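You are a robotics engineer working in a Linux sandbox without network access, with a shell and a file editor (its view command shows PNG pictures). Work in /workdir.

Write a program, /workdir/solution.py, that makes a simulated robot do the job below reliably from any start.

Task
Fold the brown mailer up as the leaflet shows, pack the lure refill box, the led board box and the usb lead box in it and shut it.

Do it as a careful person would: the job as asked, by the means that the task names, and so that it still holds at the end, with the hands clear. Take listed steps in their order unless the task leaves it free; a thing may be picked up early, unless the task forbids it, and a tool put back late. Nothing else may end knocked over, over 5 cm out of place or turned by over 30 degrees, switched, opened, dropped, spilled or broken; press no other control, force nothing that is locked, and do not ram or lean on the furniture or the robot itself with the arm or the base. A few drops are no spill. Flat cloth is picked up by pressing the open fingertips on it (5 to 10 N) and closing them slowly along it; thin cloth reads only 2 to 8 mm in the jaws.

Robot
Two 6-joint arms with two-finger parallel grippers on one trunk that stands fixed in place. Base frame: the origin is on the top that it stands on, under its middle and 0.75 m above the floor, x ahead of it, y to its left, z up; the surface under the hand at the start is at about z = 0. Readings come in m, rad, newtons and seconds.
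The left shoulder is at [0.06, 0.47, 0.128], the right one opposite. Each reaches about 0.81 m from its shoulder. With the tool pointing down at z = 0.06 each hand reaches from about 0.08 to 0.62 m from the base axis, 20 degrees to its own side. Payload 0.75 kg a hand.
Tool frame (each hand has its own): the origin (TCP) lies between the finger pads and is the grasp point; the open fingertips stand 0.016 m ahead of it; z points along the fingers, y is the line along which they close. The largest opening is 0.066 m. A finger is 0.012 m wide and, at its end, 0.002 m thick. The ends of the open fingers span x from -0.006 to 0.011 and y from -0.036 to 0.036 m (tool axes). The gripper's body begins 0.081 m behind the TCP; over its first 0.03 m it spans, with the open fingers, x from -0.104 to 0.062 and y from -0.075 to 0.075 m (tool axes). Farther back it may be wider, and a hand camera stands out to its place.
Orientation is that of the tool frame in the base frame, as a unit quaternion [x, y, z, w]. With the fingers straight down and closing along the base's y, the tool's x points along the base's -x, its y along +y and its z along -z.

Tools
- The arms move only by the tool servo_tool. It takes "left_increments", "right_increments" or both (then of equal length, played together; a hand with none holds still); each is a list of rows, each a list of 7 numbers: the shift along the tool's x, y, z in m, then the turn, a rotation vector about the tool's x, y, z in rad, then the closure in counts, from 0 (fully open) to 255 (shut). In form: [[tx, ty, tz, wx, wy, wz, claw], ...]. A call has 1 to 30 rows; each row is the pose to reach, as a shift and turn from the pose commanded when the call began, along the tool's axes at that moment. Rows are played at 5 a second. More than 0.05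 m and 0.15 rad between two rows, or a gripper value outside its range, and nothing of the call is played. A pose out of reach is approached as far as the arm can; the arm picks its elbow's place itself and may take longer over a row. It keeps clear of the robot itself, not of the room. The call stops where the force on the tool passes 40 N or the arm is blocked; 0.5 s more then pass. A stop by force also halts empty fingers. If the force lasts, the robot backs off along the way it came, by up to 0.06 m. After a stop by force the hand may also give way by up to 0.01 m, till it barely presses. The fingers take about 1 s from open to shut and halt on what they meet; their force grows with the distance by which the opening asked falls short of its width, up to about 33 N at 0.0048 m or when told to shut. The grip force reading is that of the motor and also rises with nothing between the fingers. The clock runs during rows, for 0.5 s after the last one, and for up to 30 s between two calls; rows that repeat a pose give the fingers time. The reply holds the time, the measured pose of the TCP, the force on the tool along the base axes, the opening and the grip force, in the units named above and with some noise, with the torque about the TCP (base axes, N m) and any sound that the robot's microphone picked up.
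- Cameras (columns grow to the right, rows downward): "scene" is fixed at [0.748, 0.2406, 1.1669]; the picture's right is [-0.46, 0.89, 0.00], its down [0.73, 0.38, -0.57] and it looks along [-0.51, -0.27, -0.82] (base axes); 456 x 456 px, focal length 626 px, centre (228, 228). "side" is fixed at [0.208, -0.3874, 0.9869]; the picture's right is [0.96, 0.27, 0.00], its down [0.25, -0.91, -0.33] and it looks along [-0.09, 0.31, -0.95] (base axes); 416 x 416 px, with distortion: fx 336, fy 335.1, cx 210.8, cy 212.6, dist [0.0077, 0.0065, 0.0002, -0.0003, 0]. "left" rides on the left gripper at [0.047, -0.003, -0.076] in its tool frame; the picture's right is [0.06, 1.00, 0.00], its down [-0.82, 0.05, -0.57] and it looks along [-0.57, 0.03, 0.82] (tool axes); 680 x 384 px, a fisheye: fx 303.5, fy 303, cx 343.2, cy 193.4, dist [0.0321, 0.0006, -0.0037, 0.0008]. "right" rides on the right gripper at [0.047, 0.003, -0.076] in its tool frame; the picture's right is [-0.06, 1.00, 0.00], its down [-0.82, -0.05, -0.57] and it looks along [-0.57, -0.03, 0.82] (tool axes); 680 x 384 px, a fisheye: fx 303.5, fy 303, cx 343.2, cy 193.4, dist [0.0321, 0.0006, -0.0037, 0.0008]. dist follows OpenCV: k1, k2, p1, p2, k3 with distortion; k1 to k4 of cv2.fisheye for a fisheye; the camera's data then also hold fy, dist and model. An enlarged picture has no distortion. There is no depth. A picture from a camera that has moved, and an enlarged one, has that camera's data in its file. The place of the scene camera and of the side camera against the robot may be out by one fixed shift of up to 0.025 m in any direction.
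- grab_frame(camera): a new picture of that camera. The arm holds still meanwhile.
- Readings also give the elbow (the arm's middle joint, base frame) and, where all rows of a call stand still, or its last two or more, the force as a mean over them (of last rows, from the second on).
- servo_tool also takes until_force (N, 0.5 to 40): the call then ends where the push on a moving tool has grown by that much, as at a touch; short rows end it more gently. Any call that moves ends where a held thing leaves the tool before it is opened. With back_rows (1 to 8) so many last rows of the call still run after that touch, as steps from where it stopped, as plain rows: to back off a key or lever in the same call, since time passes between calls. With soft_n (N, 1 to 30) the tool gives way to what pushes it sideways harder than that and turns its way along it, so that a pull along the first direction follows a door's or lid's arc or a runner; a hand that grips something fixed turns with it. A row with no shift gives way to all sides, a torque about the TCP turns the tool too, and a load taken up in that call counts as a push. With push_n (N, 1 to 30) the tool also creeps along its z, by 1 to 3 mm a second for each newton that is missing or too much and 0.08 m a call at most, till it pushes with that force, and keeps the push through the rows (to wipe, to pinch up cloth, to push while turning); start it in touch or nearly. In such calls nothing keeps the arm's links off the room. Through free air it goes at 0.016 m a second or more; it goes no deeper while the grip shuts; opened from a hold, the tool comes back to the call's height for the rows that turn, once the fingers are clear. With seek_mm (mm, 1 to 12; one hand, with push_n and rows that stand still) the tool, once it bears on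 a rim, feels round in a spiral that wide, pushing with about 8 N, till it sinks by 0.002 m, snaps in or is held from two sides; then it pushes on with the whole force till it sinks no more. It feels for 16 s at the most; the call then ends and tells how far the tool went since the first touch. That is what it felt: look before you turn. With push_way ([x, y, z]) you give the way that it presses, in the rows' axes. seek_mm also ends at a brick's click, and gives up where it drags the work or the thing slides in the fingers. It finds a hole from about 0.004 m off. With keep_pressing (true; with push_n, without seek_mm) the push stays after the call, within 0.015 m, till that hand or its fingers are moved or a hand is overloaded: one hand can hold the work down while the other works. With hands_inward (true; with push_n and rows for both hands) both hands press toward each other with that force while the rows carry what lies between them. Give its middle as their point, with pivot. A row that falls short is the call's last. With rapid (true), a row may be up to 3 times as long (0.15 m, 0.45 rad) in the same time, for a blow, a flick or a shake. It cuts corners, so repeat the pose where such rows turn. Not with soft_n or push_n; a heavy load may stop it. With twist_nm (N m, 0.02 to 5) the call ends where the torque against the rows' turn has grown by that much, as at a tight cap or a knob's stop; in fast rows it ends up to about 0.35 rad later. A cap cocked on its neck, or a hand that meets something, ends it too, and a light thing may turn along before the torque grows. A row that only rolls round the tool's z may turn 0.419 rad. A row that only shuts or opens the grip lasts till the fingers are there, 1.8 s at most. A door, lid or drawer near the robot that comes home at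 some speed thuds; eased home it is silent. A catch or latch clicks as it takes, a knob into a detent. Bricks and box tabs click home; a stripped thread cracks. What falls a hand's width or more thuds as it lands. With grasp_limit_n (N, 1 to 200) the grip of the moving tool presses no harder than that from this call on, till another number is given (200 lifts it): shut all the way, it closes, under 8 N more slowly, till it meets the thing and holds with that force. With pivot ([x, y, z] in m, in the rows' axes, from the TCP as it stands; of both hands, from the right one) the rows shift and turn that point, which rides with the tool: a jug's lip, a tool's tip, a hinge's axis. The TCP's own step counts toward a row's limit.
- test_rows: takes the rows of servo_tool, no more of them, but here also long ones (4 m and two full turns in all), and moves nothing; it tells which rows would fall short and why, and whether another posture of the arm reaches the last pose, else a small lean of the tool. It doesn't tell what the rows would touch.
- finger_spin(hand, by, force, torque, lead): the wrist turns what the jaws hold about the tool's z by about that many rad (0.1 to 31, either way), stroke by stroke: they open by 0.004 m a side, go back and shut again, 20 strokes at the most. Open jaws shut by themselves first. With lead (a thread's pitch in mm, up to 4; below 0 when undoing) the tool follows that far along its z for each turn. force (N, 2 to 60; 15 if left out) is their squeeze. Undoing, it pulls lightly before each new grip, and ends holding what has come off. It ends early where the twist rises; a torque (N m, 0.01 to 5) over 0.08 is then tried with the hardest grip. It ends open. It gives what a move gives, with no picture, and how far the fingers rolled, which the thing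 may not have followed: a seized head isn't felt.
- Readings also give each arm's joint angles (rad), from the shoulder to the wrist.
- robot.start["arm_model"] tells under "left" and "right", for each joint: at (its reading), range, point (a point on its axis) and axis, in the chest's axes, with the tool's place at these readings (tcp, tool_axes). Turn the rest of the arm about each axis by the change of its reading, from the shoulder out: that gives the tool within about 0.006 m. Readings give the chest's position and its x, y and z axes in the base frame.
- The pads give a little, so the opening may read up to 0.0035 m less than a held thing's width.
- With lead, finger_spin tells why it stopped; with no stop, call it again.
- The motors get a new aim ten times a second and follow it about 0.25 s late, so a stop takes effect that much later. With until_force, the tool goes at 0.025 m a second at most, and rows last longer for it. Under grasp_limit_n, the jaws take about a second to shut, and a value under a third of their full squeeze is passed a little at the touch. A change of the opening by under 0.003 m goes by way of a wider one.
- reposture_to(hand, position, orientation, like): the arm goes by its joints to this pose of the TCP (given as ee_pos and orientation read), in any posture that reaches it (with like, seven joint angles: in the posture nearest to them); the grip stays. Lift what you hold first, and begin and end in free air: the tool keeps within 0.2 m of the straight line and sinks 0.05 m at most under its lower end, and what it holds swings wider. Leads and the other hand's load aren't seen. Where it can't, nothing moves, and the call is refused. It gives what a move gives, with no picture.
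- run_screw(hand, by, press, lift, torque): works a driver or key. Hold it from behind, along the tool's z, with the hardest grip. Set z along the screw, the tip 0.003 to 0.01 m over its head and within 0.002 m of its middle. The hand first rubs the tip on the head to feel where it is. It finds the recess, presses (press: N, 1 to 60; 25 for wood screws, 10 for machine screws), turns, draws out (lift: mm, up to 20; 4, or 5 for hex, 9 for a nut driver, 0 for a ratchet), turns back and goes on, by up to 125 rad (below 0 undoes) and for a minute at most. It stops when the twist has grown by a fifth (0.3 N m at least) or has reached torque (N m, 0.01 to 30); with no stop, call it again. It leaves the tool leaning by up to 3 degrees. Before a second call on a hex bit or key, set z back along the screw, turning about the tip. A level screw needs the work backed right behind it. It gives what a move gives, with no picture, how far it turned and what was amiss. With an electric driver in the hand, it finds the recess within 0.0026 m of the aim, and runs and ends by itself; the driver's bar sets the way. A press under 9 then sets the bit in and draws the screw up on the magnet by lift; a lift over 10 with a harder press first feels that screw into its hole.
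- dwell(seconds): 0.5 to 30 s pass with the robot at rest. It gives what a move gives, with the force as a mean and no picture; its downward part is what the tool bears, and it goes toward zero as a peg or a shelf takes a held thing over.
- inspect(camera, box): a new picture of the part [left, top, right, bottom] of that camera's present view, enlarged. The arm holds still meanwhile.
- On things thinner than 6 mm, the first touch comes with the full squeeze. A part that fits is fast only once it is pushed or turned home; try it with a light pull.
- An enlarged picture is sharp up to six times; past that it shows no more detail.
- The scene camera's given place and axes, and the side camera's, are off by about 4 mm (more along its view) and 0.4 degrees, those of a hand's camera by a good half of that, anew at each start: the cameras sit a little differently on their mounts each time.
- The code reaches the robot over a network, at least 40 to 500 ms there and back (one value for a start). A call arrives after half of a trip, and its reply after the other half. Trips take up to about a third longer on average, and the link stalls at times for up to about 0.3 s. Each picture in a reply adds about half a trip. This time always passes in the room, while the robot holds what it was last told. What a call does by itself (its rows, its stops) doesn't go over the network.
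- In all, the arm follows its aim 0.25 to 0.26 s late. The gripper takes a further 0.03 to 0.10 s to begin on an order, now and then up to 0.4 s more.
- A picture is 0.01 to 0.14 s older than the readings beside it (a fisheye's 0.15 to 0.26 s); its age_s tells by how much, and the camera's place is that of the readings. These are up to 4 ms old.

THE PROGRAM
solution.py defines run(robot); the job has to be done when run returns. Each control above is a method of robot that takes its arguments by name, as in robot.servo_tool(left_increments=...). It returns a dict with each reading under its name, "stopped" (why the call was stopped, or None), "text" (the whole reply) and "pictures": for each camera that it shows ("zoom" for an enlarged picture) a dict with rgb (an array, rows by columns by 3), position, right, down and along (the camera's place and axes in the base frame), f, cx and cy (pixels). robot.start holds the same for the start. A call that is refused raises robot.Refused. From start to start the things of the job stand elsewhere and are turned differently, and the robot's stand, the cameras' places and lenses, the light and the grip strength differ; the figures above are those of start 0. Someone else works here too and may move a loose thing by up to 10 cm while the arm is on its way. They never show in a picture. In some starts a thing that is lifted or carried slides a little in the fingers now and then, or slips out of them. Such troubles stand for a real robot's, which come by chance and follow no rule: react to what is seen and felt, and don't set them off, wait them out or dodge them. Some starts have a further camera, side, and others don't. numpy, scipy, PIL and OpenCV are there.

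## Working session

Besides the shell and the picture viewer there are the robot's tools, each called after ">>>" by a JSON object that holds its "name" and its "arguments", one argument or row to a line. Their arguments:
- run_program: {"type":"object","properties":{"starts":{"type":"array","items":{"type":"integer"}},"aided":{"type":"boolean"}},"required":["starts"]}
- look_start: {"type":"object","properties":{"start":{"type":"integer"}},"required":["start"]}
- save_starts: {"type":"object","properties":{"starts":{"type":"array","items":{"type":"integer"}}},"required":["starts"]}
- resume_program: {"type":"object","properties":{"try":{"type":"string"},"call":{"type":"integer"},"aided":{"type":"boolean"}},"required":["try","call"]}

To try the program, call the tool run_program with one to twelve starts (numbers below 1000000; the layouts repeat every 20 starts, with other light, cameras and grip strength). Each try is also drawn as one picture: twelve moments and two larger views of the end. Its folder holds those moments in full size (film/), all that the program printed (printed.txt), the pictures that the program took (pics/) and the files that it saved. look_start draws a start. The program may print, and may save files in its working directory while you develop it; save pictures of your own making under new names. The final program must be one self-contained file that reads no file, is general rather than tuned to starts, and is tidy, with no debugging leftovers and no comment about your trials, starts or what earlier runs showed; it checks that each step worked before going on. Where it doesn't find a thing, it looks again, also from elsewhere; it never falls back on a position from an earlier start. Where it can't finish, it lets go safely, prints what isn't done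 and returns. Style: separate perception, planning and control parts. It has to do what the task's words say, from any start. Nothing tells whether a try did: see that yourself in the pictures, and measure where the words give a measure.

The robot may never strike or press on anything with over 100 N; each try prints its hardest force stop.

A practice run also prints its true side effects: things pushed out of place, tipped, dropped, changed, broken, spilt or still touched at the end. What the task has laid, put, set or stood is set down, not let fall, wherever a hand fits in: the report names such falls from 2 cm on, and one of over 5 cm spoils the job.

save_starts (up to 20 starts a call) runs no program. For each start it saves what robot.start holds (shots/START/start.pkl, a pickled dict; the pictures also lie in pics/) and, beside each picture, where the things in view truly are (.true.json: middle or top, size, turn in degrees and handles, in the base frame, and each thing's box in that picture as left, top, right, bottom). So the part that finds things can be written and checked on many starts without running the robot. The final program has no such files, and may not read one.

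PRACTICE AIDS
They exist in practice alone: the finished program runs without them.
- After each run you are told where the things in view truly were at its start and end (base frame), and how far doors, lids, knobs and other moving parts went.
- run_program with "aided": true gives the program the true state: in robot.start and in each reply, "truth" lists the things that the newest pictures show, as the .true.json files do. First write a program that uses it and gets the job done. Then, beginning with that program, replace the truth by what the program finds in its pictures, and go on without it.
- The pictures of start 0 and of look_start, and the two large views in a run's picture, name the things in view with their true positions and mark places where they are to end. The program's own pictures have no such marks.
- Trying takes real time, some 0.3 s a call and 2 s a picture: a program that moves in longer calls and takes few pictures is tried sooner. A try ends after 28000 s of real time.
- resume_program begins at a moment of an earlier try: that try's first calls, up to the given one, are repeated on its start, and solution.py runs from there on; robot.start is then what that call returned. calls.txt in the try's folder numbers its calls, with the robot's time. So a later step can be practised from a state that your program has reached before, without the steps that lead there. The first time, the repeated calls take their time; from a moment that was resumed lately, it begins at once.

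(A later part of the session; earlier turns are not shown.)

```bash
cd /workdir && cat src/d_vision.py
```

```text
# ======================================================================================
# Perception
# ======================================================================================

class View:
    """One picture with its lens and the pose that its camera is believed to have."""

    def __init__(self, picture, source=None, read_q=None):
        self.source, self.read_q = source, read_q
        self.rgb = picture["rgb"].astype(np.float32)
        self.focal = vec(picture["f"], picture.get("fy", picture["f"]))
        self.centre = vec(picture["cx"], picture["cy"]) - 0.5
        self.dist = picture.get("dist")
        self.fisheye = picture.get("model") == "fisheye"
        u, _, vt = np.linalg.svd(np.column_stack([picture[k] for k in ("right", "down", "along")]))
        self.pose = self.read_pose = pose(u @ vt, 1000 * np.asarray(picture["position"]))
        self.size = self.rgb.shape[1::-1]
        smooth = cv2.GaussianBlur(self.rgb, (0, 0), 0.8) + 8
        self.light = np.log(smooth.mean(2))
        self.brown = np.log(smooth[..., 0] / smooth[..., 2])
        self.green = np.log(smooth[..., 1] / np.sqrt(smooth[..., 0] * smooth[..., 2]))
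        self.usable = cv2.erode((smooth.max(2) > 22).astype(np.uint8), np.ones((5, 5)))

    def project(self, points, camera=None):
        p = apply(inverse(self.pose if camera is None else camera), points)
        if self.fisheye:
            r = np.hypot(p[..., 0], p[..., 1]) + 1e-9
            t = np.arctan2(r, p[..., 2])
            scale = t * np.polyval([*self.dist[::-1], 1], t * t) / r
        else:
            scale = 1 / np.maximum(p[..., 2], 1)
            if self.dist is not None:
                r2 = (p[..., 0] ** 2 + p[..., 1] ** 2) * scale ** 2
                scale = scale * (1 + self.dist[0] * r2 + self.dist[1] * r2 * r2)
        return self.centre + self.focal * p[..., :2] * scale[..., None]

    def rays(self, pixels):
        m = (np.asarray(pixels, float) - self.centre) / self.focal
        r = np.linalg.norm(m, axis=-1, keepdims=True) + 1e-9
        t = r
        for _ in range(4 if self.dist is not None else 0):
            t = r / np.polyval([*self.dist[:4 if self.fisheye else 2][::-1], 1], t * t)
        t = t if self.fisheye else np.arctan(t)
        return np.concatenate([m / r * np.sin(t), np.cos(t)], -1) @ self.pose[:3, :3].T

    def hide_robot(self, arms, own=None, border=4):
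        """Mark what the robot covers. arms holds a chain, joint angles and opening for each arm."""
        columns, rows = (np.arange(0, n, 4) + 1.5 for n in self.size)
        rays, eye = self.rays(np.stack(np.meshgrid(columns, rows), -1)), self.pose[:3, 3]
        covered = np.zeros(rays.shape[:2], bool)
        balls = [(POLE_LOW + share * (POLE_HIGH - POLE_LOW), POLE_RADIUS + 5) for share in np.linspace(0, 1, 36)]
        balls += [(25 * Z, FOOT_RADIUS + 6), (60 * Z, FOOT_RADIUS), (POLE_HIGH, 110)]
        for chain, q, opening in arms:
            balls += [(SHOULDERS[chain.side] * vec(1, 1, 0.6), BASE_RADIUS + 15)]
            balls += list(zip(chain.spheres(q), ARM_RADII)) * (chain.side != own)
            T = chain.tool(q)
            pieces = slice(0, len(FINGERS) + 1 if chain.side == own else None)
            for normals, offsets in zip(PIECE_NORMALS[pieces] @ T[:3, :3].T, piece_offsets(opening)):
                slope = rays @ normals.T
                t = (offsets - normals @ (eye - T[:3, 3])) / (slope + 1e-12)
                covered |= np.where(slope < 0, t, 0).max(-1).clip(0) < np.where(slope > 0, t, np.inf).min(-1)
        for centre, radius in balls:
            reach = np.linalg.norm(centre - eye)
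            covered |= rays @ (centre - eye) > np.sqrt(max(reach ** 2 - radius ** 2, 0))
        covered = cv2.resize(covered.astype(np.uint8), self.size, interpolation=cv2.INTER_NEAREST)
        self.usable &= 1 - cv2.dilate(covered, np.ones((2 * border + 1,) * 2))

    @staticmethod
    def sample(layer, pixels, outside=0):
        grid = pixels.reshape(-1, pixels.shape[-2], 2).astype(np.float32)
        return cv2.remap(layer, grid, None, cv2.INTER_LINEAR, borderValue=outside).reshape(pixels.shape[:-1])


Edges = namedtuple("Edges", "panel point outward crease")


def make_edges(spacing=5.0):
    """Points along the cut edges and creases of the blank, and round its four slots."""
    rows = []

    def trace(index, a, b, outward):
        count = max(1, int(np.linalg.norm(b - a) / spacing))
        for share in (np.arange(count) + 0.5) / count:
            p = a + share * (b - a)
            joined = [i for i, other in enumerate(PANELS.values()) if other.beyond(p + 0.3 * outward) < 0]
            name = NAMES[index]
            notch = name == "front" and abs(p[0]) < 14 and p[1] < -100
            tab = name[0] == "inner" and abs(p[0]) > INNER_END - 1 and 16 < abs(p[1]) < 43
            if not notch and not tab:
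                rows.append((index, vec(*p, CARD / 2), vec(*outward, 0), bool(joined)))

    for index, panel in enumerate(PANELS.values()):
        for a, b, outward in zip(panel.outline, np.roll(panel.outline, -1, 0), panel.normals):
            trace(index, a, b, outward)
    return Edges(*map(np.array, zip(*rows)))


EDGES = make_edges()


def first_hit(frames, eye, targets):
    """Which panel each ray from the eye through a target meets first, and at what share of the way."""
    share = np.full(len(targets), np.inf)
    which = np.full(len(targets), -1)
    for index, name in enumerate(NAMES):
        back = inverse(frames[name])
        origin, ways = apply(back, eye), (targets - eye) @ back[:3, :3].T
        t = (CARD / 2 - origin[2]) / (ways[:, 2] + 1e-12)
        hit = (t > 0) & (t < share) & (PANELS[name].beyond(origin[:2] + t[:, None] * ways[:, :2]) < 0)
        share[hit], which[hit] = t[hit], index
    return which, share


Outline = namedtuple("Outline", "panel flat pixels across bare")


def outline_in(view, frames):
    """The edge points that should show in this view: against the surroundings (bare) or against other card.

    Gives their panels, their places in the blank, their pixels and the outward normals in the picture.
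    """
    T = np.array([frames[name] for name in NAMES])
    R, eye = T[EDGES.panel, :3, :3], view.pose[:3, 3]
    points = np.einsum("nij,nj->ni", R, EDGES.point) + T[EDGES.panel, :3, 3]
    outward, normal = np.einsum("nij,nj->ni", R, EDGES.outward), R[:, :, 2]
    tangent = np.cross(outward, normal)
    away = unit(np.cross(tangent, points - eye))
    away *= np.sign(np.sum(away * outward, 1))[:, None]
    rim = np.sign(np.sum(away * normal, 1))[:, None] * CARD / 2
    points = points + rim * normal
    own, beside, beyond = first_hit(frames, eye, np.vstack([points + gap * away for gap in (-5, 0.8, 4)]))[0].reshape(3, -1)
    faces = scaled(np.sign(np.sum((eye - T[:, :3, 3]) * T[:, :3, 2], 1)), T[:, :3, 2])
    bare = (beside < 0) & (beyond < 0)
    shaded = (own == EDGES.panel) & (beyond >= 0) & (np.sum(faces[own] * faces[beyond], 1) < 0.8)
    pixels = view.project(points)
    along = unit(view.project(points + tangent) - pixels)
    across = np.column_stack([along[:, 1], -along[:, 0]])
    across *= np.sign(np.sum(across * (view.project(points + away) - pixels), 1))[:, None]
    keep = (bare | shaded) & (view.sample(view.usable, pixels[None])[0] > 0)
    return Outline(*(part[keep] for part in (EDGES.panel, EDGES.point + rim * Z, pixels, across, bare)))


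def find_steps(view, outline, reach):
    """Along each normal, the offset and height of the likeliest step: off the card, or to card of another shade."""
    offsets = np.arange(-reach - 3, reach + 3.1, 0.5)
    line = outline.pixels[:, None] + offsets[:, None] * outline.across[:, None]
    brown, light = (ndimage.gaussian_filter1d(view.sample(layer, line, np.nan), 2.0, axis=1, order=1) * 6.5
                    for layer in (view.brown, view.light))
    step = np.where(outline.bare[:, None], -brown, 0.7 * np.abs(light) - np.abs(brown))
    clear = ndimage.minimum_filter1d(view.sample(view.usable, line), 9, axis=1) > 0
    step = np.where(clear & np.isfinite(step), step, 0)[:, 5:-5]
    offsets = offsets[5:-5]
    peak = np.zeros_like(step, bool)
    peak[:, 1:-1] = (step[:, 1:-1] >= step[:, :-2]) & (step[:, 1:-1] > step[:, 2:])
    peak[:, 1:-1] &= (step[:, :-2] > 0) & (step[:, 2:] > 0)
    best = np.argmax(np.where(peak, np.minimum(step, 0.25), 0) * np.exp(-0.5 * (offsets / reach) ** 2), 1)
    best = np.clip(best, 1, len(offsets) - 2)
    rows = np.arange(len(best))
    before, at, after = step[rows, best - 1], step[rows, best], step[rows, best + 1]
    fine = 0.25 * (before - after) / np.minimum(before - 2 * at + after, -1e-9)
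    return offsets[best] + np.clip(fine, -0.25, 0.25), np.where(peak[rows, best], at, 0)


class Fit(namedtuple("Fit", "x covariance met due")):
    """Parameters and their covariance; for each panel, how many edge points were met and how many were due."""

    @property
    def share(self):
        return self.met.sum() / max(self.due.sum(), 1)

    @property
    def merit(self):
        return self.met.sum() - 0.5 * self.due.sum()


def fit_outline(views, unpack, spread, reaches, start):
    """Find the parameters for which the mailer's edges lie on those in the views.

    unpack turns parameters into a Mailer and one camera pose per view; spread is their prior deviation from zero.
    """
    x = start.copy()

    def misses(params):
        mailer, cameras = unpack(params)
        T = np.array(list(mailer.frames().values()))
        return np.concatenate([
            np.sum((view.project(np.einsum("nij,nj->ni", T[seen.panel, :3, :3], seen.flat) + T[seen.panel, :3, 3], camera)
                    - seen.pixels) * seen.across, 1) / (slack * np.where(seen.bare, 1, 1.8))
            for view, camera, seen, slack in zip(views, cameras, matches, slacks)])

    for reach in reaches:
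        mailer, cameras = unpack(x)
        frames, matches, due = mailer.frames(), [], []
        for view, camera in zip(views, cameras):
            view.pose = camera
            outline = outline_in(view, frames)
            offset, height = find_steps(view, outline, reach) if len(outline.panel) else (np.zeros(0),) * 2
            seen = outline._replace(pixels=outline.pixels + offset[:, None] * outline.across)
            matches.append(Outline(*(part[height > 0.06] for part in seen)))
            due.append(outline.panel)
        slacks = [max(1, 0.7 * view.focal[0] / np.linalg.norm(view.pose[:3, 3] - mailer.place[:3, 3])) for view in views]
        miss = misses(x)
        J = np.column_stack([(misses(x + d) - miss) / 1e-3 for d in np.diag(1e-3 * spread)])
        step = np.zeros(len(x))
        for scale in np.geomspace(reach, max(reach / 4, 0.8), 5):
            weight = 1 / (1 + ((miss + J @ step) / scale) ** 2) ** 2 / max(reach / 3, 1.0) ** 2
            information = J.T @ (weight[:, None] * J) + np.eye(len(x))
            step = -np.linalg.solve(information, J.T @ (weight * miss) + x / spread)
        x = x + step * spread
    met = np.concatenate([seen.panel for seen in matches])[np.abs(miss + J @ step) < 1.5]
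    return Fit(x, np.linalg.inv(information) * np.outer(spread, spread),
               *(np.bincount(panels, minlength=len(NAMES)) for panels in (met, np.concatenate(due))))


def agreement(views, mailer, cameras, blur):
    """A quick measure of how well the mailer's silhouette parts card from other things, to within so many pixels."""
    frames, total = mailer.frames(), 0
    for view, camera in zip(views, cameras):
        view.pose = camera
        outline = outline_in(view, frames)
        if outline.bare.any():
            sides = (outline.pixels[:, None] + blur * vec(-0.8, -0.3, 0.3, 0.8)[:, None] * outline.across[:, None])[outline.bare]
            steps = view.sample(view.brown, sides) @ vec(1, 1, -1, -1) / 2
            total += np.sum((np.clip(steps, -0.25, 0.25) - 0.03) * view.sample(view.usable, sides).min(1))
    return total


def fit_best(views, unpack, spread, starts, reach, enough=lambda fit: fit.share > 0.85):
    """The best of fit_outline from these starts; ends early with one that is good enough."""
    best = None
    for start in starts:
        fit = fit_outline(views, unpack, spread, [*np.geomspace(reach, 3, 5), 2.5], start)
        best = fit if best is None or fit.merit > best.merit else best
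        if enough(best):
            break
    for view, camera in zip(views, unpack(best.x)[1]):
        view.pose = camera
    return best


def likely_starts(views, unpack, spread, count, reach):
    """Zero, and then the likeliest few of many draws from the prior."""
    yield 0 * spread
    draws = np.random.default_rng(0).normal(0, spread, (count, len(spread)))
    yield from sorted(draws, key=lambda x: -agreement(views, *unpack(x), reach))[:3]


Sight = namedtuple("Sight", "mailer share doubts")


def measure(views, expected, before):
    """Fit the mailer's place and folds to the views; it is as expected, as it was before, or somewhere between.

    The doubts tell for each crease by how many degrees its angle may be off.
    """
    angles, earlier = (vec(*(mailer.folds[name] for name in CREASES)) for mailer in (expected, before))
    back = inverse(expected.place) @ before.place
    change = np.concatenate([back[:2, 3], [heading(back)], earlier - angles, np.zeros(2 * len(views))])
    spread = np.concatenate([[5, 5, 0.03], 0.003 + 0.02 * np.minimum(10 * np.abs(angles), 1 + np.abs(angles)), np.full(2 * len(views), 0.002)])
    spread += np.minimum(0.3 * np.abs(change), 3 * spread + 0.2)
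    cameras, cuts = [view.pose for view in views], [3, 3 + len(CREASES)]

    def unpack(x):
        shift, bends, pans = np.split(x, cuts)
        return (Mailer(expected.place @ planar(*shift), zip(CREASES, angles + bends)),
                [camera @ pose(turn([*pan, 0])) for camera, pan in zip(cameras, pans.reshape(-1, 2))])

    def missed(fit):
        return (fit.met < 0.45 * fit.due - 4)[1:]

    def search(starts):
        return fit_best(views, unpack, spread, starts, 18, lambda fit: fit.share > 0.75 and not missed(fit).any())

    fit = search([share * change for share in (0, 0.4, 1)[:3 if change.any() else 1]])
    for crease in np.flatnonzero(missed(fit))[:2] if fit.share > 0.6 else ():
        spread[3 + crease] = 0.4
        fit = search([fit.x + rad(angle) * np.eye(len(spread))[3 + crease] for angle in (0, 20, -20, 42, -42)])
    deviations = np.degrees(np.sqrt(np.split(np.diag(fit.covariance), cuts)[1]))
    mailer = unpack(fit.x)[0]
    mailer = mailer.folded({name: 0.0 for name, angle in mailer.folds.items() if abs(angle) < rad(2.5)})
    return Sight(mailer, fit.share, dict(zip(CREASES, np.where(missed(fit), 90, 3 * deviations))))


# ---- Calibration of arms and cameras against the flat blank ----

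Sighting = namedtuple("Sighting", "source read_q read_pose relative weights")
TIP_CORNERS = np.array([(7.6, -33.3, TIP), (7.6, 33.3, TIP)])
FIXED_SPREAD = vec(12, 12, 12, .006, .006, .006)
SIGHTING_NOISE = vec(.4, .4, .4, .0012, .0012, .0012)


def find_tips(view, mount):
    """The pixels of the far corners of the open fingertips in a hand camera's view."""
    found = []
    for expected, inward in zip(view.project(TIP_CORNERS, mount), (1, -1)):
        window = expected + np.stack(np.meshgrid(*[np.arange(-22, 22, 0.25)] * 2), -1)
        grey = view.sample(view.rgb.mean(2), window)
        finger = np.percentile(grey, 6)
        level = min((finger + np.percentile(grey, 65)) / 2, 1.5 * finger + 15)
        _, regions = cv2.connectedComponents((grey < level).astype(np.uint8))
        dark = window[regions == np.bincount(regions[grey <= finger]).argmax()]
        found.append(dark[np.argsort(dark @ vec(inward, -1))[-6:]].mean(0))
    return np.array(found)


class Calibration:
    """The errors of both arms and of the fixed cameras, as far as the sightings tell them."""

    SPREADS = {"left": Chain.SPREAD, "right": Chain.SPREAD, "scene": FIXED_SPREAD, "side": FIXED_SPREAD}

    def __init__(self):
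        self.errors = {source: 0 * spread for source, spread in self.SPREADS.items()}
        self.sightings = []
        self.lenses, self.tips = {}, {side: [] for side in SHOULDERS}

    def camera(self, shot, errors=None):
        errors = (errors or self.errors)[shot.source]
        if shot.source in SHOULDERS:
            return Chain(shot.source, errors).camera(shot.read_q, shot.read_pose)
        return nudged(shot.read_pose, errors)

    def count(self, source):
        return sum(sighting.source == source for sighting in self.sightings)

    def sight(self, view, blank):
        """Fit one view of the flat blank and keep what it tells; gives the fit."""
        guess, rough = self.camera(view), self.count(view.source) < 3
        spread = vec(10, 10, 10, .07, .07, .07) * (1 if rough else 0.5)
        if view.source in SHOULDERS:
            reach, mount = 30, inverse(Chain(view.source).tool(view.read_q)) @ view.read_pose
            self.lenses[view.source] = view, mount
            self.tips[view.source].append(find_tips(view, mount))
        else:
            reach, spread = 16, vec(12, 12, 12, .012, .012, .012)

        def unpack(x):
            return blank, [nudged(guess, x)]

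        fit = fit_best([view], unpack, spread, likely_starts([view], unpack, spread, 200 if rough else 40, reach), reach)
        if fit.share > 0.7 and fit.met.sum() > 50:
            weights = np.linalg.cholesky(np.linalg.inv(fit.covariance + np.diag(SIGHTING_NOISE ** 2))).T
            self.sightings.append(Sighting(view.source, view.read_q, view.read_pose, inverse(blank.place) @ view.pose, weights))
        return fit

    def solve(self, blank):
        """Adjust all errors and the blank's place to the sightings; gives the blank."""
        spread = np.concatenate([*self.SPREADS.values(), [20, 20, 0.05]])
        cuts = np.cumsum([len(s) for s in self.SPREADS.values()])

        def unpack(z):
            *errors, (x, y, yaw) = np.split(z * spread, cuts)
            return dict(zip(self.SPREADS, errors)), nudged(blank.place, vec(x, y, 0, 0, 0, yaw))

        def misses(z):
            errors, place = unpack(z)
            blanks = [s.weights @ difference(self.camera(s, errors), place @ s.relative) for s in self.sightings]
            tips = [2 * (view.project(TIP_CORNERS, nudged(mount, errors[side][12:])) - np.median(self.tips[side], 0)).ravel()
                    for side, (view, mount) in self.lenses.items()]
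            return np.concatenate([z, *blanks, *tips])

        start = np.concatenate([*self.errors.values(), np.zeros(3)]) / spread
        self.errors, place = unpack(optimize.least_squares(misses, start, loss="soft_l1", f_scale=3, max_nfev=8).x)
        return blank.moved(place)


# ---- The things on the table, found by pairs of spots that differ in a known way ----

Pattern = namedtuple("Pattern", "layer high low facing", defaults=(Z,))
Parcel = namedtuple("Parcel", "name size tint")
Found = namedtuple("Found", "score place")

BOARD_SIZE, LEAFLET_SIZE, LEAFLET_RUN = vec(130, 280, 12), vec(420, 193, 265), 134.0
PARCELS = [Parcel("lure refill box", vec(75, 46, 16), vec(-0.25, 0.97)),
           Parcel("led board box", vec(70, 50, 16), vec(-0.65, -0.76)),
           Parcel("usb lead box", vec(80, 42, 17), vec(-0.99, 0.12))]


def contrast(view, pattern, places):
    """For each place, from -1 to 1, how much the pattern's high spots exceed its low spots in the view."""
    layer = np.where(view.usable > 0, pattern.layer(view), np.nan).astype(np.float32)
    spots, scores = np.vstack([pattern.high, pattern.low]).astype(np.float32), []
    for part in np.array_split(places.astype(np.float32), len(places) // 2000 + 1):
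        points = (part[:, :3, :3].reshape(-1, 3) @ spots.T).reshape(len(part), 3, -1).swapaxes(1, 2) + part[:, None, :3, 3]
        high, low = np.split(view.sample(layer, view.project(points), np.nan), 2, 1)
        scores.append(np.nansum(np.clip((high - low) / 0.22, -1, 1) - 0.4, 1) / (0.6 * len(pattern.high)))
    faced = np.sum(places[:, :3, :3] @ pattern.facing * unit(view.pose[:3, 3] - places[:, :3, 3]), 1) > 0.15
    return np.maximum(np.concatenate(scores), 0) * faced


def place_grid(xs, ys, degrees):
    x, y, yaw = (grid.ravel() for grid in np.meshgrid(xs, ys, rad(degrees)))
    return stack_poses(spin(2, yaw), np.column_stack([x, y, 0 * x]))


def best_place(views, pattern_for, places, stride, swivel):
    """The place, among these and near the best of them, at which the views show the pattern best."""
    patterns, rng = [pattern_for(view) for view in views], np.random.default_rng(0)
    for kept, share in ((40, 0.5), (12, 0.3), (8, 0.15), (8, 0)):
        scores = sum(contrast(view, pattern, places) for view, pattern in zip(views, patterns) if len(pattern.high))
        best = np.argsort(-scores)[:kept]
        if not share:
            steps = [difference(places[best[0]], place) for place in places[best]]
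            return Found(scores[best[0]], nudged(places[best[0]], np.median(steps, 0)))
        x, y, yaw = rng.normal(0, share, (3, 40, 1)) * (np.arange(40) > 0)[:, None]
        places = (places[best] @ stack_poses(spin(2, yaw * rad(swivel)), stride * np.stack([x, y, 0 * x], -1))).reshape(-1, 4, 4)


def rim_spots(half, gap, height, count):
    """Spots that lie so far outside a rectangle (inside if negative), so many to a side."""
    shares = (np.arange(count) + 0.5) / count * 2 - 1
    return np.array([(*spot, height) for s in (-1, 1) for share in shares
                     for spot in ((s * (half[0] + gap), share * half[1]), (share * half[0], s * (half[1] + gap)))])


def beyond_blank(xy):
    return np.min([panel.beyond(xy) for panel in PANELS.values()], 0)


def find_blank(views):
    outside = EDGES.point + 16 * EDGES.outward
    rim = np.flatnonzero(beyond_blank(outside[:, :2]) > 12)[::7]
    pattern = Pattern(lambda view: view.brown, (EDGES.point - 14 * EDGES.outward)[rim], outside[rim])
    places = place_grid(np.arange(-100, 500, 22), np.arange(-400, 401, 22), np.arange(0, 360, 7.5))
    return best_place(views, lambda view: pattern, places, 22, 7.5)


def relocate(views, mailer):
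    """The mailer, folded as it is, moved to where in the neighbourhood its silhouette shows best."""
    frames = mailer.frames()

    def silhouette(view):
        outline, eye = outline_in(view, frames), view.pose[:3, 3]
        rim = np.flatnonzero(outline.bare)[::5]
        reach = np.linalg.norm(mailer.place[:3, 3] - eye)
        depths = vec(*(np.linalg.norm(apply(frames[NAMES[outline.panel[i]]], outline.flat[i]) - eye) for i in rim))
        spots = [eye + scaled(depths, view.rays((outline.pixels + gap * view.focal / reach * outline.across)[rim])) for gap in (-10, 10)]
        return Pattern(lambda view: view.brown, *(apply(inverse(mailer.place), side) for side in spots))

    places = mailer.place @ place_grid(*[np.arange(-120, 121, 15)] * 2, np.arange(-42, 43, 7))
    return mailer.moved(best_place(views, silhouette, places, 15, 7).place)


def find_board(views, blank):
    """The spares board is browner than the table round it and than the boxes along its middle."""
    half, top = BOARD_SIZE[:2] / 2, BOARD_SIZE[2]
    boxes = np.array([(0, y, top + 16) for y in (-88, 0, 88) for _ in (-1, 1)])
    between = np.array([(x, y, top) for y in (-88, 0, 88) for x in (-54, 54)])
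    pattern = Pattern(lambda view: view.brown, np.vstack([rim_spots(half - 8, -2, top, 4), between, between]),
                      np.vstack([rim_spots(half - 8, 26, 3, 4), boxes - 8 * Y, boxes + 8 * Y]))
    places = place_grid(np.arange(-200, 600, 14), np.arange(-500, 501, 14), np.arange(0, 180, 7.5))
    places = places[beyond_blank(apply(inverse(blank.place), places[:, :3, 3])[:, :2]) > 50]
    return best_place(views, lambda view: pattern, places, 14, 7.5)


def find_leaflet(views, blank):
    """The leaflet's pictures are darker and browner than the paper round them; it is turned toward the blank."""
    slope = unit(vec(0, LEAFLET_RUN, LEAFLET_SIZE[2]))
    pictures = [(u, 40, 76, 42) for u in (-100, 100)] * 2 + [(u, 130, 54, 44) for u in (-150, -50, 50)]
    pictures += [(u, 218, 50, 44) for u in (-150, -50, 50, 150)]
    spots = [[(u, h), (u + du, max(h + dh, 3))] for u, h, wide, high in pictures for du, dh in ((-wide, 0), (wide, 0), (0, high), (0, -high))]
    spots += [[(50, 130), (u, 130)] for u in (130, 170)]
    ink, paper = np.moveaxis(np.array(spots) @ np.array([X, slope]) - LEAFLET_SIZE[1] / 2 * Y, 1, 0)
    pattern = Pattern(lambda view: 0.7 * view.brown - 0.4 * view.light, ink, paper, np.cross(X, slope))
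    places = place_grid(np.arange(-650, 850, 22), np.arange(-750, 751, 22), np.arange(0, 360, 7.5))
    way = blank.place[:3, 3] - places[:, :3, 3]
    apart = np.linalg.norm(way, axis=1)
    places = places[(apart > 200) & (apart < 750) & (np.sum(way * places[:, :3, 1], 1) < -0.6 * apart)]
    return best_place(views, lambda view: pattern, places, 22, 7.5)


def find_parcel(views, parcel, near, reach, height):
    """A small box that stands at this height within reach of a spot: first by its colour, then by its rim."""
    half, top = parcel.size[:2] / 2, height + parcel.size[2]

    def colour(view):
        tint = np.dstack([view.brown - np.median(view.brown), 2 * (view.green - np.median(view.green))])
        return np.clip(tint @ parcel.tint - 1.5 * np.abs(tint @ (parcel.tint[::-1] * (1, -1))), 0, 0.25)

    def printed(view):
        tint = np.hypot(np.minimum(view.brown - np.median(view.brown), 0), 2 * (view.green - np.median(view.green)))
        return np.maximum(ramp(tint, 0.12, 0.4), ramp(view.light - np.median(view.light) - view.brown.clip(0), 0.1, 0.4)) * 0.22

    def rim(view):
        shifts = [(apply(inverse(rough.place), view.pose[:3, 3]) - top * Z) * vec(1, 1, 0)] * 2
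        outside = np.vstack([rim_spots(half - 3, gap, top, 5) for gap in (4.5, 6, 8, 11)])
        outside[:, 2] -= parcel.size[2] * (np.sum(np.sign(outside) * (np.abs(outside) > (*half, np.inf)) * shifts[0], 1) > 0)
        return Pattern(printed, np.vstack([rim_spots(half - 3, gap, top, 5) for gap in (1.5, 0, -2, -5)]), outside)

    blob = Pattern(colour, rim_spots(vec(6, 6), 4, top, 3), rim_spots(vec(30, 30), 20, top, 3))
    offsets = np.arange(-reach, reach + 1, 8.0)
    rough = best_place(views, lambda view: blob, place_grid(near[0] + offsets, near[1] + offsets, [0]), 8, 0)
    whole = Pattern(printed, np.vstack([rim_spots(half - 5, gap, top, 4) for gap in (0, -8)]),
                    np.vstack([rim_spots(half, gap, top - 8, 4) for gap in (7, 13)]))
    offsets = np.arange(-24, 25, 4.0)
    placed = best_place(views, lambda view: whole, rough.place @ place_grid(offsets, offsets, np.arange(0, 180, 7.5)), 4, 7.5)
    rough, seen = placed, rough.score
    fine = best_place(views, rim, rough.place @ place_grid(*[np.arange(-6, 7, 2.0)] * 2, np.arange(-9, 10, 3)), 2, 3)
    return Found(min(seen, fine.score), fine.place)
```

```bash
cd /workdir && cat src/e_planning.py src/e_strokes.py
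```

```text
# ======================================================================================
# Planning
# ======================================================================================

NO_FORCE = np.zeros(3)
Key = namedtuple("Key", "tool opening force squeeze", defaults=(NO_FORCE, 0.0))


def dense(keys, stride, swivel):
    """The keys with more put between them, so that no step shifts or turns the tool by more than given."""
    out = [keys[0]]
    for a, b in zip(keys, keys[1:]):
        step = difference(a.tool, b.tool)
        count = int(np.ceil(max(np.linalg.norm(step[:3]) / stride, np.linalg.norm(step[3:]) / swivel,
                                np.linalg.norm(b.force - a.force) / 5, abs(b.opening - a.opening) / 9, 1e-3)))
        for share in np.arange(1, count + 1) / count:
            out.append(Key(nudged(a.tool, share * step), *(u + share * (v - u) for u, v in zip(a[1:], b[1:]))))
    return out


def joint_path(waypoints, stride, swivel):
    """Joint angles along straight lines in joint space, spaced by the tool's shift and turn."""
    out = [waypoints[0]]
    for a, b in zip(waypoints, waypoints[1:]):
        shares = np.linspace(0, 1, 41)
        T = links(a + shares[:, None] * (b - a))[0]
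        shift = np.linalg.norm(np.diff(T[:, :3, 3], axis=0), axis=1)
        angle = np.arccos(np.clip((np.sum(T[1:, :3, :3] * T[:-1, :3, :3], (1, 2)) - 1) / 2, -1, 1))
        length = np.cumsum([0, *np.maximum(np.maximum(shift / stride, angle / swivel), np.abs(b - a).max() / 40 / 0.15)])
        count = max(1, int(np.ceil(length[-1])))
        out += [a + share * (b - a) for share in np.interp(np.arange(1, count + 1) / count * length[-1], length, shares)]
    return np.array(out)


def make_card_points(spacing=7.0):
    """Points that cover the blank, and the panel of each."""
    grid = np.stack(np.meshgrid(np.arange(-224, 225, spacing), np.arange(-119, 286, spacing)), -1).reshape(-1, 2)
    points, panels = [EDGES.point], [EDGES.panel]
    for index, panel in enumerate(PANELS.values()):
        inside = np.vstack([grid[panel.beyond(grid) < -2], panel.outline])
        points.append(np.column_stack([inside, np.full(len(inside), CARD / 2)]))
        panels.append(np.full(len(inside), index))
    return np.vstack(points), np.concatenate(panels)


CARD_POINTS, CARD_PANELS = make_card_points()


def card_points(frames):
    T = np.array([frames[name] for name in NAMES])[CARD_PANELS]
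    return np.einsum("nij,nj->ni", T[:, :3, :3], CARD_POINTS) + T[:, :3, 3]


def box_gap(points, half):
    excess = np.abs(points) - half
    return np.linalg.norm(np.maximum(excess, 0), axis=-1) + np.minimum(excess.max(-1), 0)


def post_gap(points, centre, radius, height):
    return np.maximum(np.linalg.norm(points[..., :2] - centre[:2], axis=-1) - radius, points[..., 2] - height)


class Room:
    """The things that stay where they are. Gaps are measured from any stack of points."""

    CELL, CORNER, CELLS = 6.0, vec(-300, -620, 3), (190, 207, 60)

    def __init__(self, board=None, leaflet=None, table=None):
        self.board, self.leaflet, self.table = board, leaflet, table

    @staticmethod
    def pole_gap(points):
        way = unit(POLE_HIGH - POLE_LOW)
        offset = points - POLE_LOW
        shaft = np.linalg.norm(offset - np.maximum(offset @ way, 0)[..., None] * way, axis=-1) - POLE_RADIUS
        return np.minimum(shaft, post_gap(points, POLE_LOW, FOOT_RADIUS, POLE_LOW[2]))

    @staticmethod
    def base_gap(points):
        points = np.concatenate([points[..., :1], np.abs(points[..., 1:2]), points[..., 2:]], -1)
        shoulder = SHOULDERS["left"]
        return np.minimum.reduce([post_gap(points, shoulder, BASE_RADIUS, 170), post_gap(points, shoulder, PLATE_RADIUS, 25),
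                                  box_gap(points - (shoulder * vec(1, 1, 0) - 135 * X), vec(75, 55, 75))])

    def things_gap(self, points):
        gap = np.full(points.shape[:-1], 500.0)
        if self.board is not None:
            local = apply(inverse(self.board), points)
            gap = np.minimum(box_gap(local, BOARD_SIZE * vec(0.5, 0.5, 1)), box_gap(local, vec(52, 128, 30)))
        if self.leaflet is not None:
            local = apply(inverse(self.leaflet), points)
            slope = local @ unit(vec(0, -LEAFLET_SIZE[2], LEAFLET_SIZE[1])) - LEAFLET_SIZE[1:].prod() / 2 / np.hypot(*LEAFLET_SIZE[1:])
            gap = np.minimum(gap, np.maximum(box_gap(local, LEAFLET_SIZE * vec(0.5, 0.5, 1)), slope) - 10)
        return gap

    def gap(self, points):
        """The robot keeps some distance from itself, which counts as part of it."""
        return np.minimum(np.minimum(self.pole_gap(points), self.base_gap(points)) - 15, self.things_gap(points))

    def field(self):
        """The gap on a grid. Card that lies flat passes under the pole's foot, so the lowest layer leaves that out."""
        points = np.moveaxis(np.indices(self.CELLS, np.float32), 0, -1) * self.CELL + self.CORNER
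        field = np.array([self.gap(layer) for layer in points], np.float32)
        field[:, :, 0] = np.minimum(self.base_gap(points[:, :, 0]), self.things_gap(points[:, :, 0]))
        return field

    def coarse_gap(self, points):
        cells = np.moveaxis((points - self.CORNER) / self.CELL + 0.5, -1, 0).astype(int)
        return self.field.ravel()[np.ravel_multi_index(cells, self.CELLS, mode="clip")]

    def card_gap(self, places, points):
        """For a stack of places: how far these points of the mailer are from the fixed things."""
        points = points[np.unique(np.round(points / 22), axis=0, return_index=True)[1]]
        return np.concatenate([self.coarse_gap(points @ np.swapaxes(part[:, :3, :3], 1, 2) + part[:, None, :3, 3]).min(1)
                               for part in np.array_split(places, len(places) // 1000 + 1)])

    def support(self, places, spots):
        """For a stack of places: how far these spots of the mailer's plane lie within the table's rim."""
        xy = spots @ np.swapaxes(places[:, :2, :2], 1, 2) + places[:, None, :2, 3]
        return -self.table.beyond(xy).max(1)

    def arm_gap(self, chain, q, opening, coarse=False):
        """For a stack of postures: how far hand and arm are from the fixed things."""
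        skin, balls = hand_skin(chain.tool(q), opening), chain.spheres(q)
        arm = np.minimum(np.minimum(self.pole_gap(balls) - 15, self.things_gap(balls)), balls[..., 2]) - ARM_RADII
        return np.minimum((self.coarse_gap if coarse else self.gap)(skin).min((-1, -2)), arm.min(-1))


class Surroundings:
    """All that one arm has to keep clear of while it travels: room, table, card and the other arm."""

    def __init__(self, chain, room, card, other):
        self.chain, self.room, self.card, self.other = chain, room, card, other

    def gaps(self, path, opening):
        body = Body(self.chain, path, opening)
        gaps = np.minimum.reduce([self.room.arm_gap(self.chain, path, opening), body.skins[..., 2].min(1), body.gaps(self.other) - 15])
        for i, (T, balls) in enumerate(zip(body.tools, body.balls) if len(self.card) else ()):
            gaps[i] = min(gaps[i], hand_distances(T, opening, self.card).min(),
                          (cdist(self.card[::5], balls[6:]) - ARM_RADII[6:]).min())
        return gaps

    def passable(self, waypoints, opening, ends):
        """Whether the way keeps 25 mm clear; near its ends it may be as tight as they are."""
        for stride in (70, 20):
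            path = joint_path(waypoints, stride, stride / 200)
            travel = np.cumsum([0, *np.linalg.norm(np.diff(self.chain.tool(path)[:, :3, 3], axis=0), axis=1)])
            needed = np.minimum(np.minimum(ends[0] - 2 + 0.15 * travel, ends[1] - 2 + 0.15 * (travel[-1] - travel)), 25)
            if np.any(self.gaps(path, opening) < needed):
                return False
        return True

    def route(self, start, goal, opening):
        """Waypoints in joint space from start to goal, or None."""
        ends = self.gaps(np.array([start, goal]), opening)
        rng = np.random.default_rng(0)

        def drawn_off(q, up, back):
            T = self.chain.tool(q)
            return np.clip(self.chain.joints(nudged(T, vec(*(up * Z - back * T[:3, 2]), 0, 0, 0))), JOINT_LOW, JOINT_HIGH)

        def ways_out(q):
            tucked = q - vec(0, 0.45, -0.3, 0, 0, 0)
            return [[], [drawn_off(q, 60, 0)], [drawn_off(q, 30, 60)], [drawn_off(q, 150, 0)], [drawn_off(q, 90, 90)],
                    [drawn_off(q, 40, 30), np.clip(tucked, JOINT_LOW, JOINT_HIGH)]]

        options = [a + b[::-1] for a in ways_out(start) for b in ways_out(goal)]
        for _ in range(150):
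            high = (start + goal) / 2 + rng.normal(0, [0.5, 0.2, 0.3, 0.4, 0.3, 0.5]) - vec(0, 0.6, 0, 0, 0, 0)
            a, b = (ways_out(q)[rng.integers(6)] for q in (start, goal))
            options.append(a + [np.clip(high, JOINT_LOW, JOINT_HIGH)] + b[::-1])
        options = [[start, *vias, goal] for vias in options]
        for waypoints in sorted(options, key=lambda w: np.abs(np.diff(w, axis=0) * vec(2, 2, 2, 1, 1, 0.6)).max(1).sum()):
            if self.passable(waypoints, opening, ends):
                return waypoints[1:]
        return None


def viewpoints(chain, target, distances, tilts, count, rng):
    """Postures in which the hand's camera looks at the target."""
    azimuth, roll = rng.uniform(-np.pi, np.pi, (2, count))
    tilt = rad(rng.uniform(*tilts, count))
    camera = spin(2, azimuth) @ spin(1, np.pi - tilt) @ spin(2, roll)
    R = camera @ turn(Y * np.arctan2(-CAMERA_LOOKS[0], CAMERA_LOOKS[2]) * 0.75)
    eye = target - rng.uniform(*distances, (count, 1)) * camera[..., 2]
    q = chain.joints(stack_poses(R, eye - R @ CAMERA_AT))
    return q[joint_room(q) > 0.05]


# ---- Strokes: what a hand does to the mailer, laid out in the mailer's own frame ----

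class Shape:
    """The mailer folded in some way, in its own frame."""

    def __init__(self, folds):
        self.folds = folds
        self.frames = Mailer(np.eye(4), folds).frames()

    def degrees(self, name):
        return np.degrees(self.folds[name])

    def but(self, changes):
        """The same with some creases at other angles, given in degrees."""
        return Shape({**self.folds, **{name: rad(angle) for name, angle in changes.items()}})

    def toward(self, changes, count):
        """The shapes on the way from this one to those changes."""
        return [self.but({name: (1 - share) * self.degrees(name) + share * angle for name, angle in changes.items()})
                for share in np.linspace(0, 1, count)]

    def at(self, name, reach, along, depth=0.0):
        """Points given from a panel's hinge: toward its end, along the hinge, and off its middle plane (inward)."""
        panel = PANELS[name]
        return apply(self.frames[name], panel.hinge + scaled(reach, panel.outward) + scaled(along, panel.axis) + scaled(depth, Z))

    def way(self, name, direction):
        return self.frames[name][:3, :3] @ direction

    def cloud(self):
        """Points on the card and their panels; of what lies flat only a few, sunk out of the fingertips' way."""
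        points = card_points(self.frames)
        raised = points[:, 2] > 6
        return (np.vstack([points[raised], points[~raised][::40] - 9 * Z]),
                np.append(CARD_PANELS[raised], CARD_PANELS[~raised][::40]))

    def behind(self, name, R, reach, along, opening=0.0, finger=0, gap=0.0):
        """Where a fingertip is when the finger just touches the panel's outer face there, with its end or flank."""
        normal, spot = self.way(name, Z), self.at(name, reach, along, -CARD / 2)
        rim = apply(self.frames[name], EDGES.point[EDGES.panel == NAMES.index(name)] - CARD / 2 * Z)
        local = ((rim - spot[..., None, :]) @ R + finger_end(opening, finger)[..., None, :]).astype(np.float32)
        depth = tip_extent(R, normal)
        for normals, offsets in list(zip(PIECE_NORMALS, piece_offsets(opening)))[:len(FINGERS):2]:
            slope = (normal @ R @ normals.T).astype(np.float32).T[..., None] + 1e-9
            passes = (offsets.astype(np.float32)[:, None, None] - np.moveaxis(local @ normals.T.astype(np.float32), -1, 0)) / slope
            enters, leaves = np.where(slope < 0, passes, -np.inf).max(0), np.where(slope > 0, passes, np.inf).min(0)
            depth = np.maximum(depth, np.where(enters < leaves, leaves, 0).max(-1))
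        return spot - scaled(depth + gap, normal)


Phase = namedtuple("Phase", "leg shape opening force squeeze touching")


class Strokes:
    """Many ways to do one thing: the phases are common to all, the tool's poses differ."""

    MARGINS = vec(*[2] * len(FINGERS), *[8] * len(PALM))

    def __init__(self, touches, ways, costs):
        self.touches, self.ways, self.costs = np.array([name in touches for name in NAMES]), ways, costs
        self.phases, self.poses, self.verdicts = [], [], {}

    def add(self, leg, shape, R, point, opening, finger=0, force=NO_FORCE, squeeze=0.0, touching=True):
        """A phase with the end of one finger's pad (finger -1 or 1, 0 for between both) at the point."""
        self.poses.append(stack_poses(R, point - (R @ finger_end(opening, finger)[..., None])[..., 0]))
        self.phases.append(Phase(leg, shape, opening, force, squeeze, touching))

    def tools(self):
        return np.stack(self.poses, 1)

    def openings(self):
        return vec(*(phase.opening for phase in self.phases))

    def above_table(self):
        lows = np.min([hand_lows(tools, phase.opening) for tools, phase in zip(self.poses, self.phases)], 0)
        return (lows[:, :len(FINGERS)].min(1) > -1.5) & (lows[:, len(FINGERS):].min(1) > 8)

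    def clears(self, index, cloud=None):
        """Whether the hand keeps off all card but what its fingers are to touch."""
        for tool, phase in list(zip(self.tools[index], self.phases))[::-1]:
            points, panels = cloud or phase.shape.cloud
            gaps = hand_distances(tool, phase.opening, points)
            if phase.touching:
                gaps[:len(FINGERS), self.touches[panels]] = np.inf
            if (gaps.min(1) < self.MARGINS).any():
                return False
        return True

    def sound(self, index):
        if index not in self.verdicts:
            self.verdicts[index] = self.above_table[index] and self.clears(index)
        return self.verdicts[index]

    def swept(self, count=None):
        """The card in all shapes that it takes during the first so many phases."""
        clouds = [shape.cloud for shape in {id(phase.shape): phase.shape for phase in self.phases[:count]}.values()]
        points, panels = (np.concatenate(part) for part in zip(*clouds))
        kept = np.unique(np.round(points / 7) @ vec(1, 1e3, 1e6), return_index=True)[1]
        return points[kept], panels[kept]

    def keys(self, index, place, *legs):
        return [Key(place @ tool, phase.opening, place[:3, :3] @ phase.force, phase.squeeze)
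                for tool, phase in zip(self.tools[index], self.phases) if phase.leg in legs]


def combinations(**options):
    """All combinations of the options, as a record array."""
    return np.rec.fromarrays([grid.ravel() for grid in np.meshgrid(*options.values())], names=list(options))


def finger_end(opening, finger):
    return vec(TIP_X, 0, TIP) + scaled(finger * opening / 2, Y)


def leaning(outward, out, aside, flip):
    """Tools that close along `outward` and lean that way by `out` and along the crease by `aside` degrees."""
    out, aside = rad(out), rad(aside)
    up = scaled(np.cos(aside), np.cos(out) * Z + np.sin(out) * outward) + scaled(np.sin(aside), np.cross(outward, Z))
    closing = scaled(flip, np.cos(out) * outward - np.sin(out) * Z)
    return np.stack([np.cross(up, closing), closing, -up], -1)


def pointing(azimuth, lean, roll):
    """Tools whose hand leans toward the azimuth; all in degrees."""
    return spin(2, rad(azimuth)) @ spin(1, rad(lean)) @ spin(2, rad(roll)) @ np.diag([-1.0, 1, -1])


def tip_extent(R, direction):
    """How far the shut fingers' end stands out from its middle in a direction."""
    return np.abs(direction @ R) @ vec(6, 2.3, 0)


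def settled(degrees):
    """About where a crease comes to rest after being folded so far."""
    return max(0.62 * degrees - 8, 0)


def scissors(shape, name, places, lean, shut=False):
    """One fingertip stands on a flat panel's crease while the other grips its end; then the hand rolls over.

    A panel that already stands steeply slides up the finger as the jaws shut, till it is pinched.
    """
    panel, start, press = PANELS[name], shape.degrees(name), -14 * Z
    seat = max(panel.length * np.cos(rad(start)) - 59, -1.0 if shut else 0.5)
    leads, leans = np.linspace(start, 90 if shut else start, 4), np.linspace(0, lean, 4)
    after = shape.but({name: settled(leads[-1] + lean)})

    def span(lead):
        return max(panel.length * (np.cos(rad(lead)) - 0.15 * np.sin(rad(lead))) - seat, 2)

    ways = combinations(along=places, aside=(-32, -16, 0, 16, 32), flip=(-1, 1))
    strokes = Strokes([name, panel.parent], ways, np.abs(ways.aside) / 40)
    R, inner = leaning(panel.outward, 2.3 if start < 8 else 0, ways.aside, ways.flip), -ways.flip
    anvil = panel.hinge + scaled(ways.along, panel.axis) + seat * panel.outward + scaled(CARD / 2 + 6 * np.abs(np.sin(rad(ways.aside))), Z)
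    wide = min(span(start) + 22, 65)
    strokes.add("near", shape, R, anvil + (14 + panel.length * np.sin(rad(start))) * Z, wide, inner)
    strokes.add("near", shape, R, anvil + 4 * Z, wide, inner)
    strokes.add("set", shape, R, anvil, wide, inner, press)
    strokes.add("grip", shape, R, anvil, span(start), inner, press, 12)
    for lead, angle in list(zip(leads, leans))[1:]:
        roll, turned = about(panel.hinge, panel.axis, rad(angle)), shape.but({name: lead + angle})
        point = apply(roll, anvil) if seat > 0 else anvil
        strokes.add("fold", turned, roll[:3, :3] @ R, point, span(lead), inner, press, 12)
    R = roll[:3, :3] @ R
    strokes.add("open", turned, R, point, OPEN, inner, press)
    strokes.add("leave", after, R, point + 3 * Z, OPEN, inner)
    strokes.add("leave", after, R, point + 10 * Z - (50 if shut else 20) * R[..., 2], OPEN, inner)
    return strokes


def pinches(shape, name, places, way, back, asides=range(-45, 46, 15), pull=0.0):
    """Pinch a panel's end and lead it through a row of shapes, and then through those in which it springs back."""
    panel = PANELS[name]
    reach, wide = panel.length - 20, 26.0
    ways = combinations(along=places, aside=asides, flip=(-1, 1))
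    strokes = Strokes([name], ways, np.abs(ways.aside) / 60)
    held = leaning(panel.outward, 90, ways.aside, ways.flip)
    R, spot = way[0].way(name, held), shape.at(name, reach, ways.along)
    strokes.add("near", shape, R, spot - scaled(18 + 26 / np.cos(rad(ways.aside)), R[..., 2]), wide, touching=False)
    strokes.add("near", shape, R, spot, wide)
    for leg, shapes in (("grip", way[:1]), ("fold", way[1:]), ("back", back)):
        for led in shapes:
            R, spot = led.way(name, held), led.at(name, reach, ways.along)
            strokes.add(leg, led, R, spot, CARD, force=pull * (leg == "fold") * led.way(panel.parent, panel.outward), squeeze=9)
    strokes.add("open", led, R, spot, wide + 10)
    strokes.add("leave", led, R, spot - 45 * R[..., 2], wide + 10)
    return strokes


def pushes(shape, crease, angle, name, reaches, places):
    """Fold a crease to an angle by pushing on the named panel from behind with the shut fingers."""
    start, hinge = shape.degrees(crease), shape.way(crease, PANELS[crease].axis)
    way, after = shape.toward({crease: angle}, 7), shape.but({crease: max(settled(angle), start)})
    ways = combinations(azimuth=range(0, 360, 24), lean=(12, 28, 44, 58, 72), roll=range(0, 360, 90),
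                        follow=(0, 0.4, 0.8), reach=reaches, along=places)

    def turned(pushed):
        follow = Rotation.from_rotvec(scaled(ways.follow * rad(pushed.degrees(crease) - start), hinge)).as_matrix()
        return follow @ pointing(ways.azimuth, ways.lean, ways.roll)

    fingers = [turned(pushed)[..., 2] for pushed in way]
    facing = np.array([z @ pushed.way(name, Z) for z, pushed in zip(fingers, way)])
    apt = (facing.min(0) > -0.12) & (np.max(fingers, 0)[:, 2] < -0.2)
    ways, facing = ways[apt], facing[:, apt]
    strokes = Strokes([name], ways, ways.lean / 200 + ways.follow / 4 + 0.5 * ramp(facing[[0, -1]], 0.45, -0.1).sum(0))

    def add(leg, pushed, gap=0.0, back=0.0):
        R = turned(pushed)
        strokes.add(leg, pushed, R, pushed.behind(name, R, ways.reach, ways.along, gap=gap) - back * R[..., 2], 0, touching=not gap)

    add("near", shape, 9, 35)
    add("near", shape, 9)
    for pushed in way[1:]:
        add("fold", pushed)
    for pushed in way[-2::-1]:
        if pushed.folds[crease] > after.folds[crease]:
            add("back", pushed)
    add("back", after, 12)
    add("leave", after, 14, 35)
    return strokes


def rolls(shape, s):
    """Raise a side wall and roll its inner wall in: one finger pushes the inner wall round, the other backs the outer."""
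    outer, top, inner, ears = ("outer", s), ("top", s), ("inner", s), [("front ear", s), ("back ear", s)]
    start, bent = shape.degrees(outer), shape.degrees(top) + shape.degrees(inner)
    ways = combinations(along=(-24, -12, 0, 12, 24), aside=(-30, -20, -10, 0, 10, 20, 30), flip=(-1, 1))
    strokes = Strokes([outer, top, inner, *ears], ways, np.abs(ways.aside) / 50 + np.abs(ways.along) / 100)

    def add(leg, raised, rolled, lean, reach, opening=None, gap=0.0, back=0.0):
        share = np.interp(rolled, (bent, 180), (shape.degrees(top) / max(bent, 1), 0.5))
        now = shape.but({outer: raised, top: share * rolled, inner: (1 - share) * rolled, **dict.fromkeys(ears if raised > 80 else (), 90)})
        R = leaning(s * X, lean, ways.aside, ways.flip)
        tip = now.behind(inner, R, reach, ways.along, gap=gap)
        if opening is None:
            opening = min((OUTER_X + 2.5 - np.median(s * tip[:, 0])) / np.cos(rad(lean)), OPEN)
        strokes.add(leg, now, R, tip - back * R[..., 2], opening, -ways.flip, touching=not gap)
        return now, R

    first = np.interp(start + bent, (35, 70), (49, 38))
    add("near", start, bent, 50, first, 0, gap=7, back=30)
    add("near", start, bent, 50, first, 0, gap=7)
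    for raised, give, opening in zip(np.linspace(start, 90, 6)[1:], (12, 18, 20, 20, 22), (0, 0, 15, 40, 60)):
        add("fold", raised, bent + give, 48 - raised / 12, 37, opening)
    add("fold", 90, min(bent + 44, 95), 33, 39)
    add("fold", 90, 104, 26, 40)
    add("finish", 90, 125, 16, 40)
    add("finish", 90, 145, 6, 42)
    done, R = add("finish", 90, 165, 0, 44)
    done = done.but({top: 90, inner: 90})
    middle = done.at(outer, 21, ways.along, (TOP_X - INNER_X) / -2)
    strokes.add("finish", done, R, middle, 10, squeeze=10)
    strokes.add("open", done, R, middle, 30)
    strokes.add("leave", done, R, middle + 60 * Z, 30)
    return strokes


def presses(shape, xs, ys, push=16.0, leans=(0, 16, 32, 46)):
    """Hold the mailer by pressing the shut fingers on card that lies flat."""
    ways = combinations(x=xs, y=ys, azimuth=range(0, 360, 30), lean=leans, roll=range(0, 360, 45))
    ways = ways[(ways.lean > 0) | (ways.azimuth == 0)]
    strokes = Strokes([], ways, ways.lean / 80)
    R = pointing(ways.azimuth, ways.lean, ways.roll)
    tip = np.column_stack([ways.x, ways.y, CARD + tip_extent(R, Z)])
    strokes.add("near", shape, R, tip + 12 * Z - 25 * R[..., 2], 0)
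    strokes.add("near", shape, R, tip + 5 * Z, 0)
    strokes.add("set", shape, R, tip, 0, force=-push * Z)
    return strokes


# ---- Which arm plays which stroke, and where the mailer has to stand for it ----

class Choice(namedtuple("Choice", "cost side strokes index joints")):
    def keys(self, place, *legs):
        return self.strokes.keys(self.index, place, *legs)


Plan = namedtuple("Plan", "cost work hold")


def comfort(q):
    """The cost of playing each row of postures; infinite where the arm cannot."""
    room = joint_room(q).min(-1)
    smooth = np.abs(np.diff(q, axis=-2)).max((-1, -2), initial=0) < 1.3
    return np.where((room > 0) & smooth, 2 * ramp(room, 0.45, 0) ** 2 + ramp(q[..., 4].min(-1), 0.8, 0.2), np.inf)


class Step:
    """The strokes that would do one step, and the holds of which the other hand has to take one."""

    def __init__(self, strokes, holds=None):
        self.strokes, self.holds = strokes, holds
        self.held = sum(phase.leg != "finish" for phase in itertools.takewhile(lambda phase: phase.leg != "finish", strokes.phases))
        self.swept = strokes.swept()
        self.hold_clears = functools.cache(lambda index: holds.above_table[index] and holds.clears(index, self.swept))

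    @staticmethod
    def playable(strokes, chain, place):
        indices = np.flatnonzero(strokes.above_table)
        q = chain.joints(place @ strokes.tools[indices])
        costs = comfort(q) + strokes.costs[indices]
        for i in np.argsort(costs)[:np.isfinite(costs).sum()]:
            yield Choice(costs[i], chain.side, strokes, indices[i], q[i])

    def room_left(self, room, places):
        """How far the moving card stays from the fixed things, and the fingertips from the table's rim."""
        tips = self.strokes.tools[0] @ vec(0, 0, TIP, 1)
        spots = np.vstack([PANELS["floor"].outline, tips[tips[:, 2] < 12, :2]])
        return np.minimum(room.card_gap(places, self.swept[0]), room.support(places, spots) + 20)

    def choose(self, chains, room, place, margin=0):
        """The best stroke and arm for it with the mailer at this place, and a hold that keeps out of its way."""
        def free(choice):
            return room.arm_gap(chains[choice.side], choice.joints, choice.strokes.openings, coarse=True).min() > 10 + margin

        if self.room_left(room, place[None])[0] < 3:
            return None
        options = heapq.merge(*(self.playable(self.strokes, chain, place) for chain in chains.values()), key=lambda c: c.cost)
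        grips, best = {}, None
        for work in itertools.islice((c for c in options if self.strokes.sound(c.index) and free(c)), 10):
            if self.holds is None:
                return Plan(work.cost, work, None)
            if best and work.cost > best.work.cost + 0.3:
                break
            other = OTHER[work.side]
            if other not in grips:
                grips[other] = (c for c in self.playable(self.holds, chains[other], place) if self.hold_clears(c.index) and free(c))
            grips[other], holds = itertools.tee(grips[other])
            body = Body(chains[work.side], work.joints[:self.held], self.strokes.openings[:self.held])
            for hold in itertools.islice(holds, 120):
                if best and work.cost + hold.cost > best.cost:
                    break
                if body.gaps(Body(chains[other], hold.joints[-1:], self.holds.openings[-1:])).min() > 26 + margin:
                    best = Plan(work.cost + hold.cost, work, hold)
        return best

    def promise(self, chains, places):
        """For many places at once, about what the step would cost there if only the arms' reach counted."""
        def least(strokes, good, phases):
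            if strokes is None:
                return dict.fromkeys(chains, 0)
            order = np.random.default_rng(0).permutation(np.flatnonzero(strokes.above_table))
            picked = list(itertools.islice(filter(good, order), 30))
            tools = strokes.tools[picked][:, phases]
            return {side: np.concatenate([
                (comfort(chain.joints(part[:, None, None] @ tools)[..., None, :]).max(-1) + strokes.costs[picked]).min(-1, initial=np.inf)
                for part in np.array_split(places, len(places) // 200 + 1)]) for side, chain in chains.items()}

        last = max(i for i, phase in enumerate(self.strokes.phases) if phase.leg in ("fold", "finish", "set"))
        works, holds = least(self.strokes, self.strokes.sound, [1, (1 + last) // 2, last]), least(self.holds, self.hold_clears, [-1])
        return np.minimum(*(works[side] + holds[OTHER[side]] for side in chains))
```

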